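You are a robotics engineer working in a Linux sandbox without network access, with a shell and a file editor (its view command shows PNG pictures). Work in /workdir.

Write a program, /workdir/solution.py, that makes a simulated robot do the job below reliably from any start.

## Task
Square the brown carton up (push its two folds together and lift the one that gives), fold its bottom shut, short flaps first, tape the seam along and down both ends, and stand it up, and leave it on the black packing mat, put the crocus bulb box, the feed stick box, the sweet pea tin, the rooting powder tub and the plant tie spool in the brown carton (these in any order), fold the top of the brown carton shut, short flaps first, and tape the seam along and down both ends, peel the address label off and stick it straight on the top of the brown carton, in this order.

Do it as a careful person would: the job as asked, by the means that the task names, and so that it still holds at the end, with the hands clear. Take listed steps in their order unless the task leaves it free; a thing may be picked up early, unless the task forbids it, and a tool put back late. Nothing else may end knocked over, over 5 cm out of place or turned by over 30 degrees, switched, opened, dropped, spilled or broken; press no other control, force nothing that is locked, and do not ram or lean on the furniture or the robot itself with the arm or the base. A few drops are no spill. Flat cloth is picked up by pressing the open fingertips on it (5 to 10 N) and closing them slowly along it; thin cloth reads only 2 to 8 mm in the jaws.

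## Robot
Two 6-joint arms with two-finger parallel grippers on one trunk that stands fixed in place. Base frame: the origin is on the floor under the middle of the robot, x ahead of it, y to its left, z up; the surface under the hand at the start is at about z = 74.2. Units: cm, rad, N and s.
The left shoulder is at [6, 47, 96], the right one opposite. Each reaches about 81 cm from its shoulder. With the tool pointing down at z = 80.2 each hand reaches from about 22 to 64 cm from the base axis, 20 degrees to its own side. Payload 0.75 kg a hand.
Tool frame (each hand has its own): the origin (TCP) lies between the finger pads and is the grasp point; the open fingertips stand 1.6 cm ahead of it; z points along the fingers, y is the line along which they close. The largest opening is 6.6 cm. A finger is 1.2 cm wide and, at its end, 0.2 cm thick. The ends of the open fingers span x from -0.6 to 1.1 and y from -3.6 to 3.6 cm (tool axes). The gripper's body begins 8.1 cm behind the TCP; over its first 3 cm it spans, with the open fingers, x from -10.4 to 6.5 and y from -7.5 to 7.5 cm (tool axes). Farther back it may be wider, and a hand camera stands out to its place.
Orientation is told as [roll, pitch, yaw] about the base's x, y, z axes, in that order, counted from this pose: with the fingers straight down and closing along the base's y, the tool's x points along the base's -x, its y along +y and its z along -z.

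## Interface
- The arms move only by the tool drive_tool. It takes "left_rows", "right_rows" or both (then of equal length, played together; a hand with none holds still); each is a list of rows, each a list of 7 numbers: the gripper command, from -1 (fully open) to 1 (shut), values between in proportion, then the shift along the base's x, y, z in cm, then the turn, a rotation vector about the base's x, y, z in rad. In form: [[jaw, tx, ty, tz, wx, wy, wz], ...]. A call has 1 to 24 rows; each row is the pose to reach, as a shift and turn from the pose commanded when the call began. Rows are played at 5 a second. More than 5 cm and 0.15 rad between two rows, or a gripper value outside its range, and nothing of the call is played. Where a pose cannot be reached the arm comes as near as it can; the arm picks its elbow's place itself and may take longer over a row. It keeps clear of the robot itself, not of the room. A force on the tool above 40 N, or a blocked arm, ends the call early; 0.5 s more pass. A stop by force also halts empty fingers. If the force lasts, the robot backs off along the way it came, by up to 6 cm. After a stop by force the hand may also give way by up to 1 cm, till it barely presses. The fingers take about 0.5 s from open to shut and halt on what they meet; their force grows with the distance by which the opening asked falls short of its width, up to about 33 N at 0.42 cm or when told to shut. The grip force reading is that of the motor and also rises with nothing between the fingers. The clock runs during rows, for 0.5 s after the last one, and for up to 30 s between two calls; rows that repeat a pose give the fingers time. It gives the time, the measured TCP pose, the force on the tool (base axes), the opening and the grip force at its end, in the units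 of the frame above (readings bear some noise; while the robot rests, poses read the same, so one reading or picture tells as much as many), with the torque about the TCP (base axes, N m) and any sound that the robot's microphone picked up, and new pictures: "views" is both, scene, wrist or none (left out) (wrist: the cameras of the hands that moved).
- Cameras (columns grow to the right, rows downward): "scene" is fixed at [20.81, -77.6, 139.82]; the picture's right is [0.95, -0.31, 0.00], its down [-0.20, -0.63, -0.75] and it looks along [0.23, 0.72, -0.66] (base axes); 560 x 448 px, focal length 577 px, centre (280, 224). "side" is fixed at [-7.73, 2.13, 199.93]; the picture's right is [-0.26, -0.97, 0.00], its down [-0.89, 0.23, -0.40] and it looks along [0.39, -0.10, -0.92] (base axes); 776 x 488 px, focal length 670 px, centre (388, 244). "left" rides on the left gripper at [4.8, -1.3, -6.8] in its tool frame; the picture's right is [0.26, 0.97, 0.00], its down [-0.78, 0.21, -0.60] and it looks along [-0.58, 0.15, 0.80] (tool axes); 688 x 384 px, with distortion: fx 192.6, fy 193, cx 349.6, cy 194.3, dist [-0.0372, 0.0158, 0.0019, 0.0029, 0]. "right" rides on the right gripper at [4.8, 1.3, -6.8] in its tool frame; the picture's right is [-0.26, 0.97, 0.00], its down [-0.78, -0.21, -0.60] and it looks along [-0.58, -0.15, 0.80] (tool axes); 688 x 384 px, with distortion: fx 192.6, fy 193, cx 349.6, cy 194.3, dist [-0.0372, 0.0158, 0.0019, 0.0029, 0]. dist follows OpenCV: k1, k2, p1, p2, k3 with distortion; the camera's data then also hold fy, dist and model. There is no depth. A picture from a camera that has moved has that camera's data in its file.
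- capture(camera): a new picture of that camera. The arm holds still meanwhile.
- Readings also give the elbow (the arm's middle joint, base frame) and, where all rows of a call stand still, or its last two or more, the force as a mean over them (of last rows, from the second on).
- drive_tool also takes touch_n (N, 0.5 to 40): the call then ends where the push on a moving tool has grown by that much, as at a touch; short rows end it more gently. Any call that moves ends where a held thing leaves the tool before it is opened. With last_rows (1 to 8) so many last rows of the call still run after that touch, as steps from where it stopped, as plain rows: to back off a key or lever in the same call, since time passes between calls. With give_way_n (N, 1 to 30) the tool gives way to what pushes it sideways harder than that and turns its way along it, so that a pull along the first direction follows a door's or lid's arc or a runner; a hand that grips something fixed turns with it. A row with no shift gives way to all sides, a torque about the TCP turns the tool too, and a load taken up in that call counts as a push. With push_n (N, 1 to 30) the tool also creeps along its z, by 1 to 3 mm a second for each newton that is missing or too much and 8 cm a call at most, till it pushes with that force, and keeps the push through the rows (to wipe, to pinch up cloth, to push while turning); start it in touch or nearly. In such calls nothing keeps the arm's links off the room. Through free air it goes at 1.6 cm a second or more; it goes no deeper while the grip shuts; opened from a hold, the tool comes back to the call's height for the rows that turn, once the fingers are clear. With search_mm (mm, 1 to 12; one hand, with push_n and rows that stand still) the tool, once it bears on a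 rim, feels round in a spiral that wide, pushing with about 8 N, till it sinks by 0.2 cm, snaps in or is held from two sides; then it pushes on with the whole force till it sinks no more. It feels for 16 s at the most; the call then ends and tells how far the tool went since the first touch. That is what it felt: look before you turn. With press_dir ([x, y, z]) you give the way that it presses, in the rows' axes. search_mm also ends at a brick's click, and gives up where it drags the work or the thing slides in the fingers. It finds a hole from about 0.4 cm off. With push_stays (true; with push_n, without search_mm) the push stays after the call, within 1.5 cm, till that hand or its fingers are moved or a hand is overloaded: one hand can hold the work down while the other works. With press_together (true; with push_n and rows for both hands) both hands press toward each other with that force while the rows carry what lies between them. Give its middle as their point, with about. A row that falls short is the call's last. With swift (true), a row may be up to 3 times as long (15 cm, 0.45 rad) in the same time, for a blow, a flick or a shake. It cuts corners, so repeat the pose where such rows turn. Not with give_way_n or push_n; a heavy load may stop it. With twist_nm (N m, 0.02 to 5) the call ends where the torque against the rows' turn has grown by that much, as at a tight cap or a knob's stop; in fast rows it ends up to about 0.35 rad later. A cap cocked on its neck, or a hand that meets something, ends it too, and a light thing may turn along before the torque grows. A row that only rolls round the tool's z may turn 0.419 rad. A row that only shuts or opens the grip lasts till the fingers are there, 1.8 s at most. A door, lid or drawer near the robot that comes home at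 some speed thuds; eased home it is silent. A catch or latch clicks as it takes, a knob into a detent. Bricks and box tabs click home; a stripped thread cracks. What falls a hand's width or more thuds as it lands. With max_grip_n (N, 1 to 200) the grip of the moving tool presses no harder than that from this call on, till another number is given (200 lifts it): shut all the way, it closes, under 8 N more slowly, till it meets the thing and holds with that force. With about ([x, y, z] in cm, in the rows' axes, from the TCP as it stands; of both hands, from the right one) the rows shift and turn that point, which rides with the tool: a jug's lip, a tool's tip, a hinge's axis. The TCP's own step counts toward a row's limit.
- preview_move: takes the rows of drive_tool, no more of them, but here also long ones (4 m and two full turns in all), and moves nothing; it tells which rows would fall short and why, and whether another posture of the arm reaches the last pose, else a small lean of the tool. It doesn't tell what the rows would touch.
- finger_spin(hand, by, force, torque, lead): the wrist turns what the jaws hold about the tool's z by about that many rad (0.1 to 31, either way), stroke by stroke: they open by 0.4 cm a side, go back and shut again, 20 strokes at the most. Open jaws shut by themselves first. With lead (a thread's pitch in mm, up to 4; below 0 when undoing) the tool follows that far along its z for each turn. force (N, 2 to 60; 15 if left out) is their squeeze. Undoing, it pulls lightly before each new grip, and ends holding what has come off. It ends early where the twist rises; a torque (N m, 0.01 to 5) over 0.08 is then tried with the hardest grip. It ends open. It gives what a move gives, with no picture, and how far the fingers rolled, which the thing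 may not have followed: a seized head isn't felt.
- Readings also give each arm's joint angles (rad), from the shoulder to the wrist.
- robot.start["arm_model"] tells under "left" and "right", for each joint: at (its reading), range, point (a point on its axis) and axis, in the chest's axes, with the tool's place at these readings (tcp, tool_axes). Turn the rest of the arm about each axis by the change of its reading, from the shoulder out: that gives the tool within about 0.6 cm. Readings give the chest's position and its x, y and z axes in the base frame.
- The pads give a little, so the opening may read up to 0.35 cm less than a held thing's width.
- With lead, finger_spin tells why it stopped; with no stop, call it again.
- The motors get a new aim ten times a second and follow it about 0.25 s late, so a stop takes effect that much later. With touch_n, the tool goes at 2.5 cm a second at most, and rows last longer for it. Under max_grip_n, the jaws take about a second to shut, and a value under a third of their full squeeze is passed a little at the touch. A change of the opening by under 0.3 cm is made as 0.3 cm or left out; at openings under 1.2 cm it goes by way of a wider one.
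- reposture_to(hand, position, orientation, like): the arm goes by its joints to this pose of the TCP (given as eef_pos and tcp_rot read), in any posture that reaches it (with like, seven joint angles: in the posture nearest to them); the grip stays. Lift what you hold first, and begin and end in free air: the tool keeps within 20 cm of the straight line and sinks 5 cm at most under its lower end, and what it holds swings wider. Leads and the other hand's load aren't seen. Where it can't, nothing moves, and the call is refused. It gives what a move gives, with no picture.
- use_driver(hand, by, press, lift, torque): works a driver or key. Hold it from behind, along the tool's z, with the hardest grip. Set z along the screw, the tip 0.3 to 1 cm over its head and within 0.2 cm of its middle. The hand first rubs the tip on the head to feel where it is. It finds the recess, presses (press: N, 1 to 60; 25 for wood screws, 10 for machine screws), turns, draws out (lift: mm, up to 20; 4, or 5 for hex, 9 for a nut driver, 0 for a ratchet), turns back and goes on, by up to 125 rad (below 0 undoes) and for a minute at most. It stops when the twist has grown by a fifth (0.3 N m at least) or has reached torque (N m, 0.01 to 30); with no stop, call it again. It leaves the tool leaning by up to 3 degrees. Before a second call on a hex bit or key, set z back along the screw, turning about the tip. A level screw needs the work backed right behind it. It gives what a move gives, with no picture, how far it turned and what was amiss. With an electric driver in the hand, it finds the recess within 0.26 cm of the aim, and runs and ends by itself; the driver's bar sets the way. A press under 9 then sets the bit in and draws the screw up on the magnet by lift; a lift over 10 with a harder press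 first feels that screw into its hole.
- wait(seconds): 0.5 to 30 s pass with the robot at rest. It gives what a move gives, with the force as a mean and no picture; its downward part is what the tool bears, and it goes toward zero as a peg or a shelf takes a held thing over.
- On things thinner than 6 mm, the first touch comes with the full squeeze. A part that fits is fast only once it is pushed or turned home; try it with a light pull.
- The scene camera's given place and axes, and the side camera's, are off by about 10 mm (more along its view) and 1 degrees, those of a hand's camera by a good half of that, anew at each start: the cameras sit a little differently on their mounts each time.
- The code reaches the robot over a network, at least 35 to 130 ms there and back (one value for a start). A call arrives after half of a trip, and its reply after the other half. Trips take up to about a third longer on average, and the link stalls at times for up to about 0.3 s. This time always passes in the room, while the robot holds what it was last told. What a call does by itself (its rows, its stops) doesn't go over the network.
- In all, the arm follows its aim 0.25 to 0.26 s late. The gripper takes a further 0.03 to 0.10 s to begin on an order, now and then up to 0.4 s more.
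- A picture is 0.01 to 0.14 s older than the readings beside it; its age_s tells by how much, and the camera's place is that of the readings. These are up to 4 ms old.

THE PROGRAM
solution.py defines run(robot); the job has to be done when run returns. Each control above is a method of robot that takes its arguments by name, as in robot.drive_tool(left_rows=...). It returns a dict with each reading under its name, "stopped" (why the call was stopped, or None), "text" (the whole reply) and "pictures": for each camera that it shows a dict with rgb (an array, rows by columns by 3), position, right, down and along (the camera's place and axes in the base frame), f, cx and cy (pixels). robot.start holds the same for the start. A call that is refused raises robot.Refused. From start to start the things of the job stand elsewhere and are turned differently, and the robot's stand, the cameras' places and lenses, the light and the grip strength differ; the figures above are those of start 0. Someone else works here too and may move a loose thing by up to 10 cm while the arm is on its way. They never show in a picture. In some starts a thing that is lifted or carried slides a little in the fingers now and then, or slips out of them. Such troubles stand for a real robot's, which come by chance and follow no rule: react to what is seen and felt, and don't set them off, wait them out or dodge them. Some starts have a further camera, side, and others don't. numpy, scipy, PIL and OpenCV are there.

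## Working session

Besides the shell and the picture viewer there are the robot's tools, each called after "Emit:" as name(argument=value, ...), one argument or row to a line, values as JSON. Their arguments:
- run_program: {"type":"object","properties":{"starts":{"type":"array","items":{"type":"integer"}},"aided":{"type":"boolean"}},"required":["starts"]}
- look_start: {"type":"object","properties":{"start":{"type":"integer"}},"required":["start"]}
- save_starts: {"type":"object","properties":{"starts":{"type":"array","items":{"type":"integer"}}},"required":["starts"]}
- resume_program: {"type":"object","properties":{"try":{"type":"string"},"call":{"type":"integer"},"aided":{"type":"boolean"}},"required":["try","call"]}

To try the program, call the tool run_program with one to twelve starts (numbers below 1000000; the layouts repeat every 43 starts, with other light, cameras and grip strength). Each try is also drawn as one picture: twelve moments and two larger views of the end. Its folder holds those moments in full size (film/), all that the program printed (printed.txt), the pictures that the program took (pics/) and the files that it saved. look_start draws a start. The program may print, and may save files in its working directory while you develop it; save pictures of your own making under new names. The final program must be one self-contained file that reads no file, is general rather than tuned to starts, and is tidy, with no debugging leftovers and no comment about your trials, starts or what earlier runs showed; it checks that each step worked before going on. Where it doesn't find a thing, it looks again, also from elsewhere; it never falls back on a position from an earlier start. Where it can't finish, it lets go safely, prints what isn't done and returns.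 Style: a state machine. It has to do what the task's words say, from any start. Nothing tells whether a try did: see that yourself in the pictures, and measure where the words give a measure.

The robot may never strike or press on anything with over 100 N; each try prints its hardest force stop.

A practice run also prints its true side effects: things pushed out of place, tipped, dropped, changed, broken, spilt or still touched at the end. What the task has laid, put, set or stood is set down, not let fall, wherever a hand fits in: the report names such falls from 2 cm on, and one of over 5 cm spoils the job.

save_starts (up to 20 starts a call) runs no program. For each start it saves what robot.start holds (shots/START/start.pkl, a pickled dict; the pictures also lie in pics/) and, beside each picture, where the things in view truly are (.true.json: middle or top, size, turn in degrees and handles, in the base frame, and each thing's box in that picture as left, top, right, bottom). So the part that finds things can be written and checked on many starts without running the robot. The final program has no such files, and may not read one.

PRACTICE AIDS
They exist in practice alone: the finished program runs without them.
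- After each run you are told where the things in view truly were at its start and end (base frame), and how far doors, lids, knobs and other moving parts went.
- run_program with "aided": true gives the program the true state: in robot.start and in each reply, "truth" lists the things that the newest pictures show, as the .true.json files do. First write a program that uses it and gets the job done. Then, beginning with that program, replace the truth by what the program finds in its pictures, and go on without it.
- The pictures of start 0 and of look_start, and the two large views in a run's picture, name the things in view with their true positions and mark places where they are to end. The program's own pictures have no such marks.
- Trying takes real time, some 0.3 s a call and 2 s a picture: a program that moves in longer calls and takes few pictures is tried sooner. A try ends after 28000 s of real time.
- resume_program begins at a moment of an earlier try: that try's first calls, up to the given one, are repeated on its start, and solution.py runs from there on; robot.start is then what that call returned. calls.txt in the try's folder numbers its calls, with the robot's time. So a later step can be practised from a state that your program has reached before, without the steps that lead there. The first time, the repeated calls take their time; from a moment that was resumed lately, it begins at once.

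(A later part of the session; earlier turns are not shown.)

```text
 seal: an arm was stopped (stopped in row 7 (right hand): the arm was blocked; the commanded pose is now the measured one)
 seal: an arm was stopped (out of reach)
 seal: the left arm cannot reach [28.  3. 92.]
 seal: the left arm cannot reach [30.  2. 92.]
 Traceback Failed it did not work in 4 tries [('step', 1941)]
 end #608 t1065 real 828

start 8: the program ran to its end; ended at 657 s after 404 calls; force stops 0; side effects: none; picture: runs/104_start8/film.png
truly, at the start (base frame, cm): brown carton middle [43.5, 0.5, 74.4], turned -90.0 degrees; black packing mat top [43.5, -7.0, 74.2], turned 90.0 degrees; crocus bulb box middle [33.1, 24.5, 76.0], turned 45.0 degrees; brown carton inside top [39.0, 0.5, 82.0], turned -90.0 degrees; feed stick box middle [45.0, 22.5, 75.2], turned -87.0 degrees; sweet pea tin middle [62.1, 8.4, 75.1], turned -88.0 degrees; rooting powder tub middle [61.2, 18.4, 76.0], turned -54.0 degrees; plant tie spool middle [61.0, 26.7, 76.0], turned -120.0 degrees; address label middle [66.5, -17.0, 81.5], turned -90.0 degrees; hanging planter middle [62.0, 41.0, 121.1], turned 90.0 degrees; brown carton left wall middle [43.5, 4.0, 75.0], turned to 2.0 degrees (shut 90.0, open 0.0); brown carton left bottom flap middle [35.0, 4.0, 75.0], turned to 0.0 degrees (shut 90.0, open 0.0); brown carton left top flap middle [52.0, 4.0, 75.0], turned to 0.0 degrees (shut 90.0, open 0.0); brown carton back bottom flap middle [34.6, -14.5, 75.3], turned to 0.0 degrees (shut 90.0, open 0.0); brown carton front bottom flap middle [34.6, 0.5, 74.4], turned to 0.0 degrees (shut 90.0, open 0.0); brown carton right bottom flap middle [35.0, -18.0, 74.6], turned to -0.0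 degrees (shut 90.0, open 0.0)
truly, at the end (base frame, cm): brown carton middle [34.2, -15.6, 79.4], turned 138.0 degrees; black packing mat top [43.5, -7.0, 74.2], turned 90.0 degrees; crocus bulb box middle [37.5, -12.4, 76.9], turned 137.0 degrees; brown carton inside top [39.3, -9.9, 75.0], turned 138.0 degrees; feed stick box middle [41.6, -6.9, 76.1], turned 137.0 degrees; sweet pea tin middle [67.1, 9.4, 75.1], turned -73.0 degrees; rooting powder tub middle [61.2, 18.4, 76.0], turned -54.0 degrees; plant tie spool middle [61.0, 26.7, 76.0], turned -120.0 degrees; address label middle [66.5, -17.0, 81.5], turned -90.0 degrees; brown carton front top flap middle [32.6, -17.3, 87.5], turned to -37.9 degrees (shut 90.0, open 0.0); brown carton left top flap middle [47.8, -17.6, 87.9], turned to 0.2 degrees (shut 90.0, open 0.0); brown carton right top flap middle [31.3, -2.6, 87.9], turned to 0.0 degrees (shut 90.0, open 0.0); brown carton left wall middle [47.8, -17.6, 79.4], turned to 92.2 degrees (shut 90.0, open 0.0); brown carton back top flap middle [46.5, -3.0, 87.6], turned to -36.5 degrees (shut 90.0, open 0.0); brown carton front bottom flap middle [36.7, -12.8, 74.4], turned to 90.3 degrees (shut 90.0, open 0.0); brown carton right wall middle [31.3, -2.6, 79.4], turned to 92.2 degrees (shut 90.0, open 0.0)
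truly, parts that move: brown carton left wall turns from 90 (shut) to 0 (open) degrees: 2 at the start, 2 to 134.6 on the way, 92.2 at the end; brown carton left bottom flap turns from 90 (shut) to 0 (open) degrees: 0 at the start, 0 to 157.2 on the way, 90 at the end; brown carton left top flap turns from 90 (shut) to 0 (open) degrees: 0 at the start, -0.4 to 0.2 on the way, 0.2 at the end; brown carton back bottom flap turns from 90 (shut) to 0 (open) degrees: 0 at the start, -1 to 90.5 on the way, 89.9 at the end; brown carton front bottom flap turns from 90 (shut) to 0 (open) degrees: 0 at the start, 0 to 90.4 on the way, 90.3 at the end; brown carton right bottom flap turns from 90 (shut) to 0 (open) degrees: -0 at the start, -0 to 159.5 on the way, 90 at the end; brown carton right wall turns from 90 (shut) to 0 (open) degrees: 2 at the start, 2 to 134.6 on the way, 92.2 at the end; brown carton back wall turns from 90 (shut) to 0 (open) degrees: 178 at the start, 45.4 to 178 on the way, 87.8 at the end
06:40:35 square_up: the fold did not give
 square_up: the fold did not give
 pack: the sweet pea tin is not in the hand
 pack: the sweet pea tin is not where it was
 pack: the sweet pea tin is not in the hand
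 pack: the sweet pea tin is not where it was
 Traceback Failed it did not work in 4 tries [('step', 1941)]
 end #404 t657 real 633

start 13: the program ran to its end; ended at 317 s after 189 calls; force stops 0; side effects: none; picture: runs/104_start13/film.png
truly, at the start (base frame, cm): brown carton middle [40.4, -4.4, 74.4], turned -74.0 degrees; black packing mat top [43.5, -2.0, 74.2], turned 90.0 degrees; crocus bulb box middle [31.6, 24.7, 76.1], turned -94.0 degrees; brown carton inside top [36.2, -5.6, 82.0], turned -74.0 degrees; feed stick box middle [51.0, 30.7, 75.2], turned -121.0 degrees; sweet pea tin middle [34.2, 40.8, 75.1], turned 73.0 degrees; rooting powder tub middle [61.8, 25.8, 76.0], turned -72.0 degrees; plant tie spool middle [62.0, 15.4, 76.0], turned -32.0 degrees; address label middle [69.8, -16.1, 81.5], turned -82.0 degrees; brown carton left bottom flap middle [31.3, -3.3, 75.0], turned to 0.0 degrees (shut 90.0, open 0.0); brown carton front bottom flap middle [31.9, -6.8, 74.4], turned to 0.0 degrees (shut 90.0, open 0.0); brown carton left wall middle [39.5, -1.0, 75.0], turned to 2.0 degrees (shut 90.0, open 0.0); brown carton back bottom flap middle [36.0, -21.2, 75.3], turned to 0.0 degrees (shut 90.0, open 0.0); brown carton back wall middle [44.5, -18.8, 75.3], turned to 178.0 degrees (shut 90.0, open 0.0); brown carton left top flap middle [47.7, 1.3, 75.0], turned to 0.0 degrees (shut 90.0, open 0.0); brown carton front top flap middle [49.0, -2.0, 74.4], turned to 0.0 degrees (shut 90.0, open 0.0)
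truly, at the end (base frame, cm): brown carton middle [48.6, -7.1, 86.8], turned 132.0 degrees; black packing mat top [43.5, -2.0, 74.2], turned 90.0 degrees; crocus bulb box middle [31.6, 24.7, 76.1], turned -94.0 degrees; feed stick box middle [51.0, 30.7, 75.2], turned -121.0 degrees; sweet pea tin middle [34.2, 40.8, 75.1], turned 73.0 degrees; rooting powder tub middle [61.8, 25.8, 76.0], turned -72.0 degrees; plant tie spool middle [62.0, 15.4, 76.0], turned -32.0 degrees; address label middle [69.8, -16.1, 81.5], turned -82.0 degrees; brown carton back bottom flap middle [39.7, -15.6, 94.2], turned to 53.4 degrees (shut 90.0, open 0.0); brown carton left bottom flap middle [47.8, -18.0, 91.2], turned to 94.5 degrees (shut 90.0, open 0.0); brown carton right bottom flap middle [38.2, -6.8, 91.0], turned to 97.4 degrees (shut 90.0, open 0.0); brown carton front bottom flap middle [46.3, -9.1, 94.2], turned to 53.4 degrees (shut 90.0, open 0.0); brown carton right wall middle [35.6, -4.0, 86.8], turned to 91.7 degrees (shut 90.0, open 0.0); brown carton left wall middle [50.4, -20.7, 86.8], turned to 91.7 degrees (shut 90.0, open 0.0); brown carton back wall middle [37.4, -17.6, 86.8], turned to 88.3 degrees (shut 90.0, open 0.0); brown carton right top flap middle [35.6, -4.0, 78.4], turned to 0.0 degrees (shut 90.0, open 0.0)
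truly, parts that move: brown carton left bottom flap turns from 90 (shut) to 0 (open) degrees: 0 at the start, 0 to 158.9 on the way, 94.5 at the end; brown carton front bottom flap turns from 90 (shut) to 0 (open) degrees: 0 at the start, 0 to 90.5 on the way, 53.4 at the end; brown carton left wall turns from 90 (shut) to 0 (open) degrees: 2 at the start, 2 to 135 on the way, 91.7 at the end; brown carton back bottom flap turns from 90 (shut) to 0 (open) degrees: 0 at the start, -2.8 to 90.6 on the way, 53.4 at the end; brown carton back wall turns from 90 (shut) to 0 (open) degrees: 178 at the start, 45 to 178 on the way, 88.3 at the end; brown carton left top flap turns from 90 (shut) to 0 (open) degrees: 0 at the start, 0 to 0 on the way, 0 at the end; brown carton front top flap turns from 90 (shut) to 0 (open) degrees: 0 at the start, 0 to 1.4 on the way, 1.4 at the end; brown carton back top flap turns from 90 (shut) to 0 (open) degrees: 0 at the start, -0.8 to 3.5 on the way, 3.5 at the end
06:40:36 square_up: the fold did not give
 seal: the right arm cannot reach [ 51. -37.  93.]
 seal: the right arm cannot reach [ 51. -37.  93.]
 seal: the left arm cannot reach [ 50.  -5. 102.]
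 seal: the left arm cannot reach [ 50.  -5. 102.]
 Traceback Failed it did not work in 4 tries [('step', 1941)]
 end #189 t317 real 395

start 22: the program ran to its end; ended at 441 s after 239 calls; force stops 0; side effects: none; picture: runs/104_start22/film.png
truly, at the start (base frame, cm): brown carton middle [39.0, -18.5, 74.4], turned -77.0 degrees; black packing mat top [43.5, -22.0, 74.2], turned 90.0 degrees; crocus bulb box middle [35.1, 5.3, 76.1], turned 107.0 degrees; brown carton inside top [34.7, -19.5, 82.0], turned -77.0 degrees; feed stick box middle [43.7, 9.3, 75.2], turned 100.0 degrees; sweet pea tin middle [41.7, 21.9, 75.1], turned -169.0 degrees; rooting powder tub middle [55.5, 11.0, 76.0], turned -141.0 degrees; plant tie spool middle [63.8, 11.4, 76.0], turned -11.0 degrees; address label middle [68.7, -32.5, 81.5], turned -97.0 degrees; brown carton left wall middle [38.2, -15.1, 75.0], turned to 2.0 degrees (shut 90.0, open 0.0); brown carton left bottom flap middle [30.0, -17.0, 75.0], turned to 0.0 degrees (shut 90.0, open 0.0); brown carton front bottom flap middle [30.4, -20.5, 74.4], turned to 0.0 degrees (shut 90.0, open 0.0); brown carton left top flap middle [46.5, -13.1, 75.0], turned to 0.0 degrees (shut 90.0, open 0.0); brown carton back wall middle [42.5, -33.1, 75.3], turned to 178.0 degrees (shut 90.0, open 0.0); brown carton back bottom flap middle [33.8, -35.1, 75.3], turned to 0.0 degrees (shut 90.0, open 0.0); brown carton front top flap middle [47.7, -16.4, 74.4], turned to 0.0 degrees (shut 90.0, open 0.0)
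truly, at the end (base frame, cm): brown carton middle [46.4, -11.8, 86.8], turned 139.0 degrees; black packing mat top [43.5, -22.0, 74.2], turned 90.0 degrees; crocus bulb box middle [34.9, 32.7, 76.0], turned 154.0 degrees; brown carton inside top [41.3, -17.5, 91.3], turned 139.0 degrees; feed stick box middle [43.7, 9.3, 75.2], turned 100.0 degrees; sweet pea tin middle [41.7, 21.9, 75.1], turned -169.0 degrees; rooting powder tub middle [55.5, 11.0, 76.0], turned -141.0 degrees; plant tie spool middle [63.8, 11.4, 76.0], turned -11.0 degrees; address label middle [68.7, -32.5, 81.5], turned -97.0 degrees; brown carton front bottom flap middle [43.9, -14.6, 91.9], turned to 90.3 degrees (shut 90.0, open 0.0); brown carton right bottom flap middle [36.1, -12.8, 91.4], turned to 91.4 degrees (shut 90.0, open 0.0); brown carton back bottom flap middle [39.2, -20.9, 91.9], turned to 90.3 degrees (shut 90.0, open 0.0); brown carton left bottom flap middle [47.0, -22.7, 91.2], turned to 95.2 degrees (shut 90.0, open 0.0); brown carton right wall middle [33.1, -10.4, 86.8], turned to 92.4 degrees (shut 90.0, open 0.0); red tape gun middle [49.7, -52.8, 76.9], turned -6.0 degrees; brown carton back wall middle [36.7, -23.7, 86.8], turned to 87.6 degrees (shut 90.0, open 0.0)
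truly, parts that move: brown carton left wall turns from 90 (shut) to 0 (open) degrees: 2 at the start, 2 to 135 on the way, 92.4 at the end; brown carton left bottom flap turns from 90 (shut) to 0 (open) degrees: 0 at the start, 0 to 159.6 on the way, 95.2 at the end; brown carton front bottom flap turns from 90 (shut) to 0 (open) degrees: 0 at the start, 0 to 90.5 on the way, 90.3 at the end; brown carton left top flap turns from 90 (shut) to 0 (open) degrees: 0 at the start, 0 to 0 on the way, -0 at the end; brown carton back wall turns from 90 (shut) to 0 (open) degrees: 178 at the start, 45 to 178 on the way, 87.6 at the end; brown carton back bottom flap turns from 90 (shut) to 0 (open) degrees: 0 at the start, -1.7 to 90.5 on the way, 90.3 at the end; brown carton front top flap turns from 90 (shut) to 0 (open) degrees: 0 at the start, 0 to 2.2 on the way, 0.5 at the end; brown carton back top flap turns from 90 (shut) to 0 (open) degrees: 0 at the start, -0.2 to 2 on the way, 1.6 at the end
06:40:37 seal: the left arm cannot reach [ 47. -11.  97.]
 seal: the left arm cannot reach [ 46. -12.  96.]
 Traceback Failed a call was refused (it found no way there; nothing moved) [('step', 1940), ('free_hands', 1925), ('put_gun_back', 1796), ('bend_right end #238 t441 real 532

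start 27: the program ran to its end; ended at 1158 s after 674 calls; force stops 0; side effects: none; picture: runs/104_start27/film.png
truly, at the start (base frame, cm): brown carton middle [38.2, -14.9, 74.4], turned -71.0 degrees; black packing mat top [43.5, -17.0, 74.2], turned 90.0 degrees; crocus bulb box middle [35.9, 15.7, 76.0], turned -67.0 degrees; brown carton inside top [33.9, -16.4, 82.0], turned -71.0 degrees; feed stick box middle [50.1, 12.9, 75.2], turned -98.0 degrees; sweet pea tin middle [51.0, 26.1, 75.1], turned -5.0 degrees; rooting powder tub middle [61.7, -13.3, 76.0], turned 176.0 degrees; plant tie spool middle [62.1, -4.2, 76.0], turned 126.0 degrees; address label middle [64.9, -27.9, 81.5], turned -102.0 degrees; brown carton left bottom flap middle [29.0, -14.4, 75.0], turned to 0.0 degrees (shut 90.0, open 0.0); brown carton front bottom flap middle [29.8, -17.8, 74.4], turned to 0.0 degrees (shut 90.0, open 0.0); brown carton left wall middle [37.0, -11.6, 75.0], turned to 2.0 degrees (shut 90.0, open 0.0); brown carton back bottom flap middle [34.7, -32.0, 75.3], turned to 0.0 degrees (shut 90.0, open 0.0); brown carton left top flap middle [45.0, -8.8, 75.0], turned to 0.0 degrees (shut 90.0, open 0.0); brown carton back wall middle [43.1, -29.1, 75.3], turned to 178.0 degrees (shut 90.0, open 0.0); hanging planter middle [62.0, 31.0, 121.1], turned 90.0 degrees
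truly, at the end (base frame, cm): brown carton middle [44.4, -13.2, 79.4], turned -165.0 degrees; black packing mat top [43.5, -17.0, 74.2], turned 90.0 degrees; crocus bulb box middle [43.7, -9.3, 76.9], turned -165.0 degrees; feed stick box middle [41.8, -2.5, 76.1], turned -164.0 degrees; sweet pea tin middle [41.6, -2.8, 78.4], turned -164.0 degrees; rooting powder tub middle [43.2, -8.3, 80.9], turned 160.0 degrees; plant tie spool middle [42.1, -2.4, 81.5], turned 18.0 degrees; address label middle [42.5, -5.8, 84.7], turned -75.0 degrees; hanging planter middle [62.0, 31.0, 121.1], turned 90.0 degrees; red tape gun middle [55.3, -46.6, 76.9], turned -5.0 degrees; tube plug middle [54.6, 54.4, 74.7], turned -90.0 degrees; brown carton right top flap middle [35.6, -7.8, 84.0], turned to 92.0 degrees (shut 90.0, open 0.0)
truly, parts that move: brown carton left bottom flap turns from 90 (shut) to 0 (open) degrees: 0 at the start, 0 to 157.7 on the way, 89.7 at the end; brown carton front bottom flap turns from 90 (shut) to 0 (open) degrees: 0 at the start, 0 to 90.6 on the way, 90 at the end; brown carton left wall turns from 90 (shut) to 0 (open) degrees: 2 at the start, 2 to 134.9 on the way, 92.2 at the end; brown carton back bottom flap turns from 90 (shut) to 0 (open) degrees: 0 at the start, -2.5 to 90.7 on the way, 90 at the end; brown carton left top flap turns from 90 (shut) to 0 (open) degrees: 0 at the start, 0 to 160.1 on the way, 93.5 at the end; brown carton back wall turns from 90 (shut) to 0 (open) degrees: 178 at the start, 45.1 to 178 on the way, 87.8 at the end; brown carton right bottom flap turns from 90 (shut) to 0 (open) degrees: -0 at the start, -0 to 161.6 on the way, 89.7 at the end; brown carton right wall turns from 90 (shut) to 0 (open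) degrees: 2 at the start, 2 to 134.9 on the way, 92.2 at the end
06:41:26 make_room: the plant tie spool is not where it was
 square_up: the fold did not give
 square_up: the fold did not give
 end #674 t1158 real 2943

start 30: the program ran to its end; ended at 266 s after 159 calls; force stops 0; side effects: none; picture: runs/104_start30/film.png
truly, at the start (base frame, cm): brown carton middle [36.6, 0.6, 74.4], turned -88.0 degrees; black packing mat top [43.5, -7.0, 74.2], turned 90.0 degrees; crocus bulb box middle [33.6, 22.5, 76.0], turned 69.0 degrees; brown carton inside top [32.1, 0.5, 82.0], turned -88.0 degrees; feed stick box middle [43.9, 35.5, 75.2], turned -156.0 degrees; sweet pea tin middle [59.5, 16.6, 75.2], turned -67.0 degrees; rooting powder tub middle [48.0, 18.3, 76.0], turned -33.0 degrees; plant tie spool middle [60.7, -6.9, 76.1], turned 139.0 degrees; address label middle [69.5, -22.5, 81.5], turned -81.0 degrees; cream windowsill pot middle [46.0, -74.0, 79.0], turned -75.0 degrees; slate windowsill pot middle [45.5, -88.0, 79.0], turned -75.0 degrees; brown carton left wall middle [36.4, 4.2, 75.0], turned to 2.0 degrees (shut 90.0, open 0.0); hanging planter middle [62.0, 41.0, 121.1], turned 90.0 degrees; brown carton left top flap middle [44.9, 4.5, 75.0], turned to 0.0 degrees (shut 90.0, open 0.0); brown carton left bottom flap middle [28.0, 3.8, 75.0], turned to 0.0 degrees (shut 90.0, open 0.0); terracotta windowsill pot middle [60.0, -74.0, 79.0], turned -75.0 degrees
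truly, at the end (base frame, cm): black packing mat top [43.5, -7.0, 74.2], turned 90.0 degrees; crocus bulb box middle [52.7, 27.2, 76.0], turned 157.0 degrees; brown carton inside top [32.1, 0.5, 82.0], turned -88.0 degrees; feed stick box middle [43.9, 35.5, 75.2], turned -156.0 degrees; sweet pea tin middle [59.5, 16.6, 75.2], turned -67.0 degrees; rooting powder tub middle [48.0, 18.3, 76.0], turned -33.0 degrees; plant tie spool middle [33.8, -0.4, 77.4], turned 169.0 degrees; address label middle [69.5, -22.5, 81.5], turned -81.0 degrees; brown carton back bottom flap middle [28.3, -14.7, 75.3], turned to 0.0 degrees (shut 90.0, open 0.0); brown carton left bottom flap middle [28.0, 3.8, 75.0], turned to 0.0 degrees (shut 90.0, open 0.0); brown carton back wall middle [37.2, -14.3, 75.3], turned to 178.0 degrees (shut 90.0, open 0.0); brown carton front bottom flap middle [27.7, 0.3, 74.4], turned to 0.0 degrees (shut 90.0, open 0.0); brown carton left wall middle [36.4, 4.2, 75.0], turned to 2.0 degrees (shut 90.0, open 0.0); brown carton right wall middle [37.4, -17.9, 74.6], turned to 2.0 degrees (shut 90.0, open 0.0); brown carton left top flap middle [44.9, 4.5, 75.0], turned to 0.0 degrees (shut 90.0, open 0.0); brown carton back top flap middle [46.1, -14.0, 75.3], turned to 0.0 degrees (shut 90.0, open 0.0)
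truly, parts that move: brown carton left wall turns from 90 (shut) to 0 (open) degrees: 2 at the start, 2 to 2 on the way, 2 at the end; brown carton left top flap turns from 90 (shut) to 0 (open) degrees: 0 at the start, 0 to 0 on the way, 0 at the end; brown carton left bottom flap turns from 90 (shut) to 0 (open) degrees: 0 at the start, 0 to 0 on the way, 0 at the end; brown carton right wall turns from 90 (shut) to 0 (open) degrees: 2 at the start, 2 to 2 on the way, 2 at the end; brown carton back wall turns from 90 (shut) to 0 (open) degrees: 178 at the start, 178 to 178 on the way, 178 at the end; brown carton back bottom flap turns from 90 (shut) to 0 (open) degrees: 0 at the start, 0 to 0 on the way, 0 at the end; brown carton right top flap turns from 90 (shut) to 0 (open) degrees: -0 at the start, -0 to -0 on the way, -0 at the end; brown carton back top flap turns from 90 (shut) to 0 (open) degrees: 0 at the start, 0 to 0 on the way, 0 at the end
06:41:25 make_room: the plant tie spool is not to be seen
 make_room: the plant tie spool is not to be seen
 make_room: the plant tie spool is not to be seen
 make_room: the plant tie spool is not to be seen
 Traceback Failed it did not work in 4 tries [('step', 1941)]
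 end #159 t266 real 372

start 31: the program ran to its end; ended at 1071 s after 636 calls; force stops 0; side effects: none; picture: runs/104_start31/film.png
truly, at the start (base frame, cm): brown carton middle [43.5, 0.5, 74.4], turned -90.0 degrees; black packing mat top [43.5, -7.0, 74.2], turned 90.0 degrees; crocus bulb box middle [33.9, 31.4, 76.0], turned 103.0 degrees; brown carton inside top [39.0, 0.5, 82.0], turned -90.0 degrees; feed stick box middle [61.5, 7.4, 75.3], turned 82.0 degrees; sweet pea tin middle [53.8, 21.5, 75.1], turned -87.0 degrees; rooting powder tub middle [60.6, -4.6, 76.1], turned -166.0 degrees; plant tie spool middle [62.4, 21.8, 76.0], turned -41.0 degrees; address label middle [66.5, -17.0, 81.5], turned -90.0 degrees; brown carton back bottom flap middle [34.6, -14.5, 75.3], turned to 0.0 degrees (shut 90.0, open 0.0); brown carton back wall middle [43.5, -14.5, 75.3], turned to 178.0 degrees (shut 90.0, open 0.0); brown carton front bottom flap middle [34.6, 0.5, 74.4], turned to 0.0 degrees (shut 90.0, open 0.0); brown carton left bottom flap middle [35.0, 4.0, 75.0], turned to 0.0 degrees (shut 90.0, open 0.0); brown carton back top flap middle [52.4, -14.5, 75.3], turned to 0.0 degrees (shut 90.0, open 0.0); brown carton left wall middle [43.5, 4.0, 75.0], turned to 2.0 degrees (shut 90.0, open 0.0); hanging planter middle [62.0, 41.0, 121.1], turned 90.0 degrees
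truly, at the end (base frame, cm): brown carton middle [44.7, -3.2, 79.4], turned -165.0 degrees; black packing mat top [43.5, -7.0, 74.2], turned 90.0 degrees; crocus bulb box middle [43.9, 0.6, 76.9], turned 15.0 degrees; brown carton inside top [42.7, 4.2, 75.0], turned -165.0 degrees; feed stick box middle [42.2, 7.7, 76.1], turned 15.0 degrees; sweet pea tin middle [42.3, 7.4, 78.4], turned -161.0 degrees; rooting powder tub middle [43.8, 1.4, 80.9], turned -153.0 degrees; plant tie spool middle [42.0, 7.7, 81.5], turned -117.0 degrees; address label middle [42.7, 4.1, 84.7], turned -75.0 degrees; hanging planter middle [62.0, 41.0, 121.1], turned 90.0 degrees; red tape gun middle [48.3, -36.3, 76.9], turned 5.0 degrees; cream windowsill pot middle [46.0, -74.0, 79.0], turned -75.0 degrees; brown carton back wall middle [41.2, 11.8, 79.4], turned to 87.8 degrees (shut 90.0, open 0.0); brown carton back top flap middle [42.2, 8.1, 84.5], turned to 90.4 degrees (shut 90.0, open 0.0); brown carton right top flap middle [35.9, 2.2, 83.9], turned to 92.8 degrees (shut 90.0, open 0.0); tube plug middle [54.6, 64.4, 74.7], turned -90.0 degrees
truly, parts that move: brown carton back bottom flap turns from 90 (shut) to 0 (open) degrees: 0 at the start, -1.7 to 90.5 on the way, 90 at the end; brown carton back wall turns from 90 (shut) to 0 (open) degrees: 178 at the start, 45.5 to 178 on the way, 87.8 at the end; brown carton front bottom flap turns from 90 (shut) to 0 (open) degrees: 0 at the start, 0 to 90.5 on the way, 90 at the end; brown carton left bottom flap turns from 90 (shut) to 0 (open) degrees: 0 at the start, 0 to 161.9 on the way, 89.7 at the end; brown carton back top flap turns from 90 (shut) to 0 (open) degrees: 0 at the start, -71.1 to 90.4 on the way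, 90.4 at the end; brown carton left wall turns from 90 (shut) to 0 (open) degrees: 2 at the start, 2 to 134.5 on the way, 92.2 at the end; brown carton left top flap turns from 90 (shut) to 0 (open) degrees: 0 at the start, -0.9 to 159.7 on the way, 95.1 at the end; brown carton right bottom flap turns from 90 (shut) to 0 (open) degrees: -0 at the start, -0 to 162.3 on the way, 89.7 at the end
06:42:09 pack: an arm was stopped (stopped in row 7 (left hand): the held thing left the tool; the commanded pose is now the measured one)
 pack: the feed stick box is not where it was
 pack: the sweet pea tin is not where it was
 end #636 t1071 real 3154

start 37: the program ran to its end; ended at 413 s after 253 calls; force stops 0; side effects: none; picture: runs/104_start37/film.png
truly, at the start (base frame, cm): brown carton middle [37.5, -10.4, 74.4], turned -93.0 degrees; black packing mat top [38.5, -12.0, 74.2], turned 90.0 degrees; crocus bulb box middle [38.4, 30.0, 76.0], turned -127.0 degrees; brown carton inside top [33.0, -10.2, 82.0], turned -93.0 degrees; feed stick box middle [41.0, 17.9, 75.2], turned -88.0 degrees; sweet pea tin middle [55.4, 24.9, 75.1], turned 88.0 degrees; rooting powder tub middle [50.6, 13.8, 76.0], turned -79.0 degrees; plant tie spool middle [55.0, -10.4, 76.1], turned 97.0 degrees; address label middle [58.3, -24.0, 81.5], turned -90.0 degrees; brown carton back wall middle [36.8, -25.4, 75.3], turned to 178.0 degrees (shut 90.0, open 0.0); brown carton back bottom flap middle [27.9, -25.0, 75.3], turned to 0.0 degrees (shut 90.0, open 0.0); brown carton right wall middle [36.6, -28.9, 74.6], turned to 2.0 degrees (shut 90.0, open 0.0); brown carton back top flap middle [45.6, -25.8, 75.3], turned to 0.0 degrees (shut 90.0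, open 0.0); brown carton left wall middle [37.6, -6.9, 75.0], turned to 2.0 degrees (shut 90.0, open 0.0); brown carton front bottom flap middle [28.6, -10.0, 74.4], turned to 0.0 degrees (shut 90.0, open 0.0); brown carton front top flap middle [46.3, -10.8, 74.4], turned to 0.0 degrees (shut 90.0, open 0.0)
truly, at the end (base frame, cm): brown carton middle [30.8, 7.1, 86.8], turned 171.0 degrees; black packing mat top [38.5, -12.0, 74.2], turned 90.0 degrees; crocus bulb box middle [38.4, 30.0, 76.0], turned -127.0 degrees; brown carton inside top [29.6, -0.4, 91.3], turned 171.0 degrees; feed stick box middle [41.0, 17.9, 75.2], turned -88.0 degrees; sweet pea tin middle [55.4, 24.9, 75.1], turned 88.0 degrees; rooting powder tub middle [50.6, 13.8, 76.0], turned -79.0 degrees; plant tie spool middle [29.6, 34.4, 76.0], turned 159.0 degrees; address label middle [58.3, -24.0, 81.5], turned -90.0 degrees; brown carton back bottom flap middle [29.7, -4.4, 92.1], turned to 87.8 degrees (shut 90.0, open 0.0); brown carton front bottom flap middle [30.2, 3.4, 91.9], turned to 90.4 degrees (shut 90.0, open 0.0); brown carton back wall middle [29.1, -8.1, 86.8], turned to 87.7 degrees (shut 90.0, open 0.0); brown carton right bottom flap middle [22.7, 0.8, 91.3], turned to 93.0 degrees (shut 90.0, open 0.0); brown carton left bottom flap middle [37.2, -1.8, 91.2], turned to 94.7 degrees (shut 90.0, open 0.0); brown carton left wall middle [41.0, -2.2, 86.8], turned to 92.3 degrees (shut 90.0, open 0.0); brown carton right wall middle [18.9, 1.2, 86.8], turned to 92.3 degrees (shut 90.0, open 0.0)
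truly, parts that move: brown carton back wall turns from 90 (shut) to 0 (open) degrees: 178 at the start, 45 to 178 on the way, 87.7 at the end; brown carton back bottom flap turns from 90 (shut) to 0 (open) degrees: 0 at the start, -2.5 to 90.5 on the way, 87.8 at the end; brown carton right wall turns from 90 (shut) to 0 (open) degrees: 2 at the start, 2 to 135 on the way, 92.3 at the end; brown carton back top flap turns from 90 (shut) to 0 (open) degrees: 0 at the start, -0.5 to 1.5 on the way, 0.8 at the end; brown carton left wall turns from 90 (shut) to 0 (open) degrees: 2 at the start, 2 to 135 on the way, 92.3 at the end; brown carton front bottom flap turns from 90 (shut) to 0 (open) degrees: 0 at the start, 0 to 90.5 on the way, 90.4 at the end; brown carton front top flap turns from 90 (shut) to 0 (open) degrees: 0 at the start, -0.1 to 1.5 on the way, 1.3 at the end; brown carton left bottom flap turns from 90 (shut) to 0 (open) degrees: 0 at the start, 0 to 159.5 on the way, 94.7 at the end
06:40:37 square_up: the fold did not give
 seal: an arm was stopped (stopped in row 10 (right hand): the arm was blocked; the commanded pose is now the measured one)
 seal: the left arm cannot reach [31. 10. 95.]
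 seal: the left arm cannot reach [30. 10. 95.]
 seal: the left arm cannot reach [30. 10. 95.]
 Traceback Failed it did not work in 4 tries [('step', 1941)]
 end #253 t413 real 493
```

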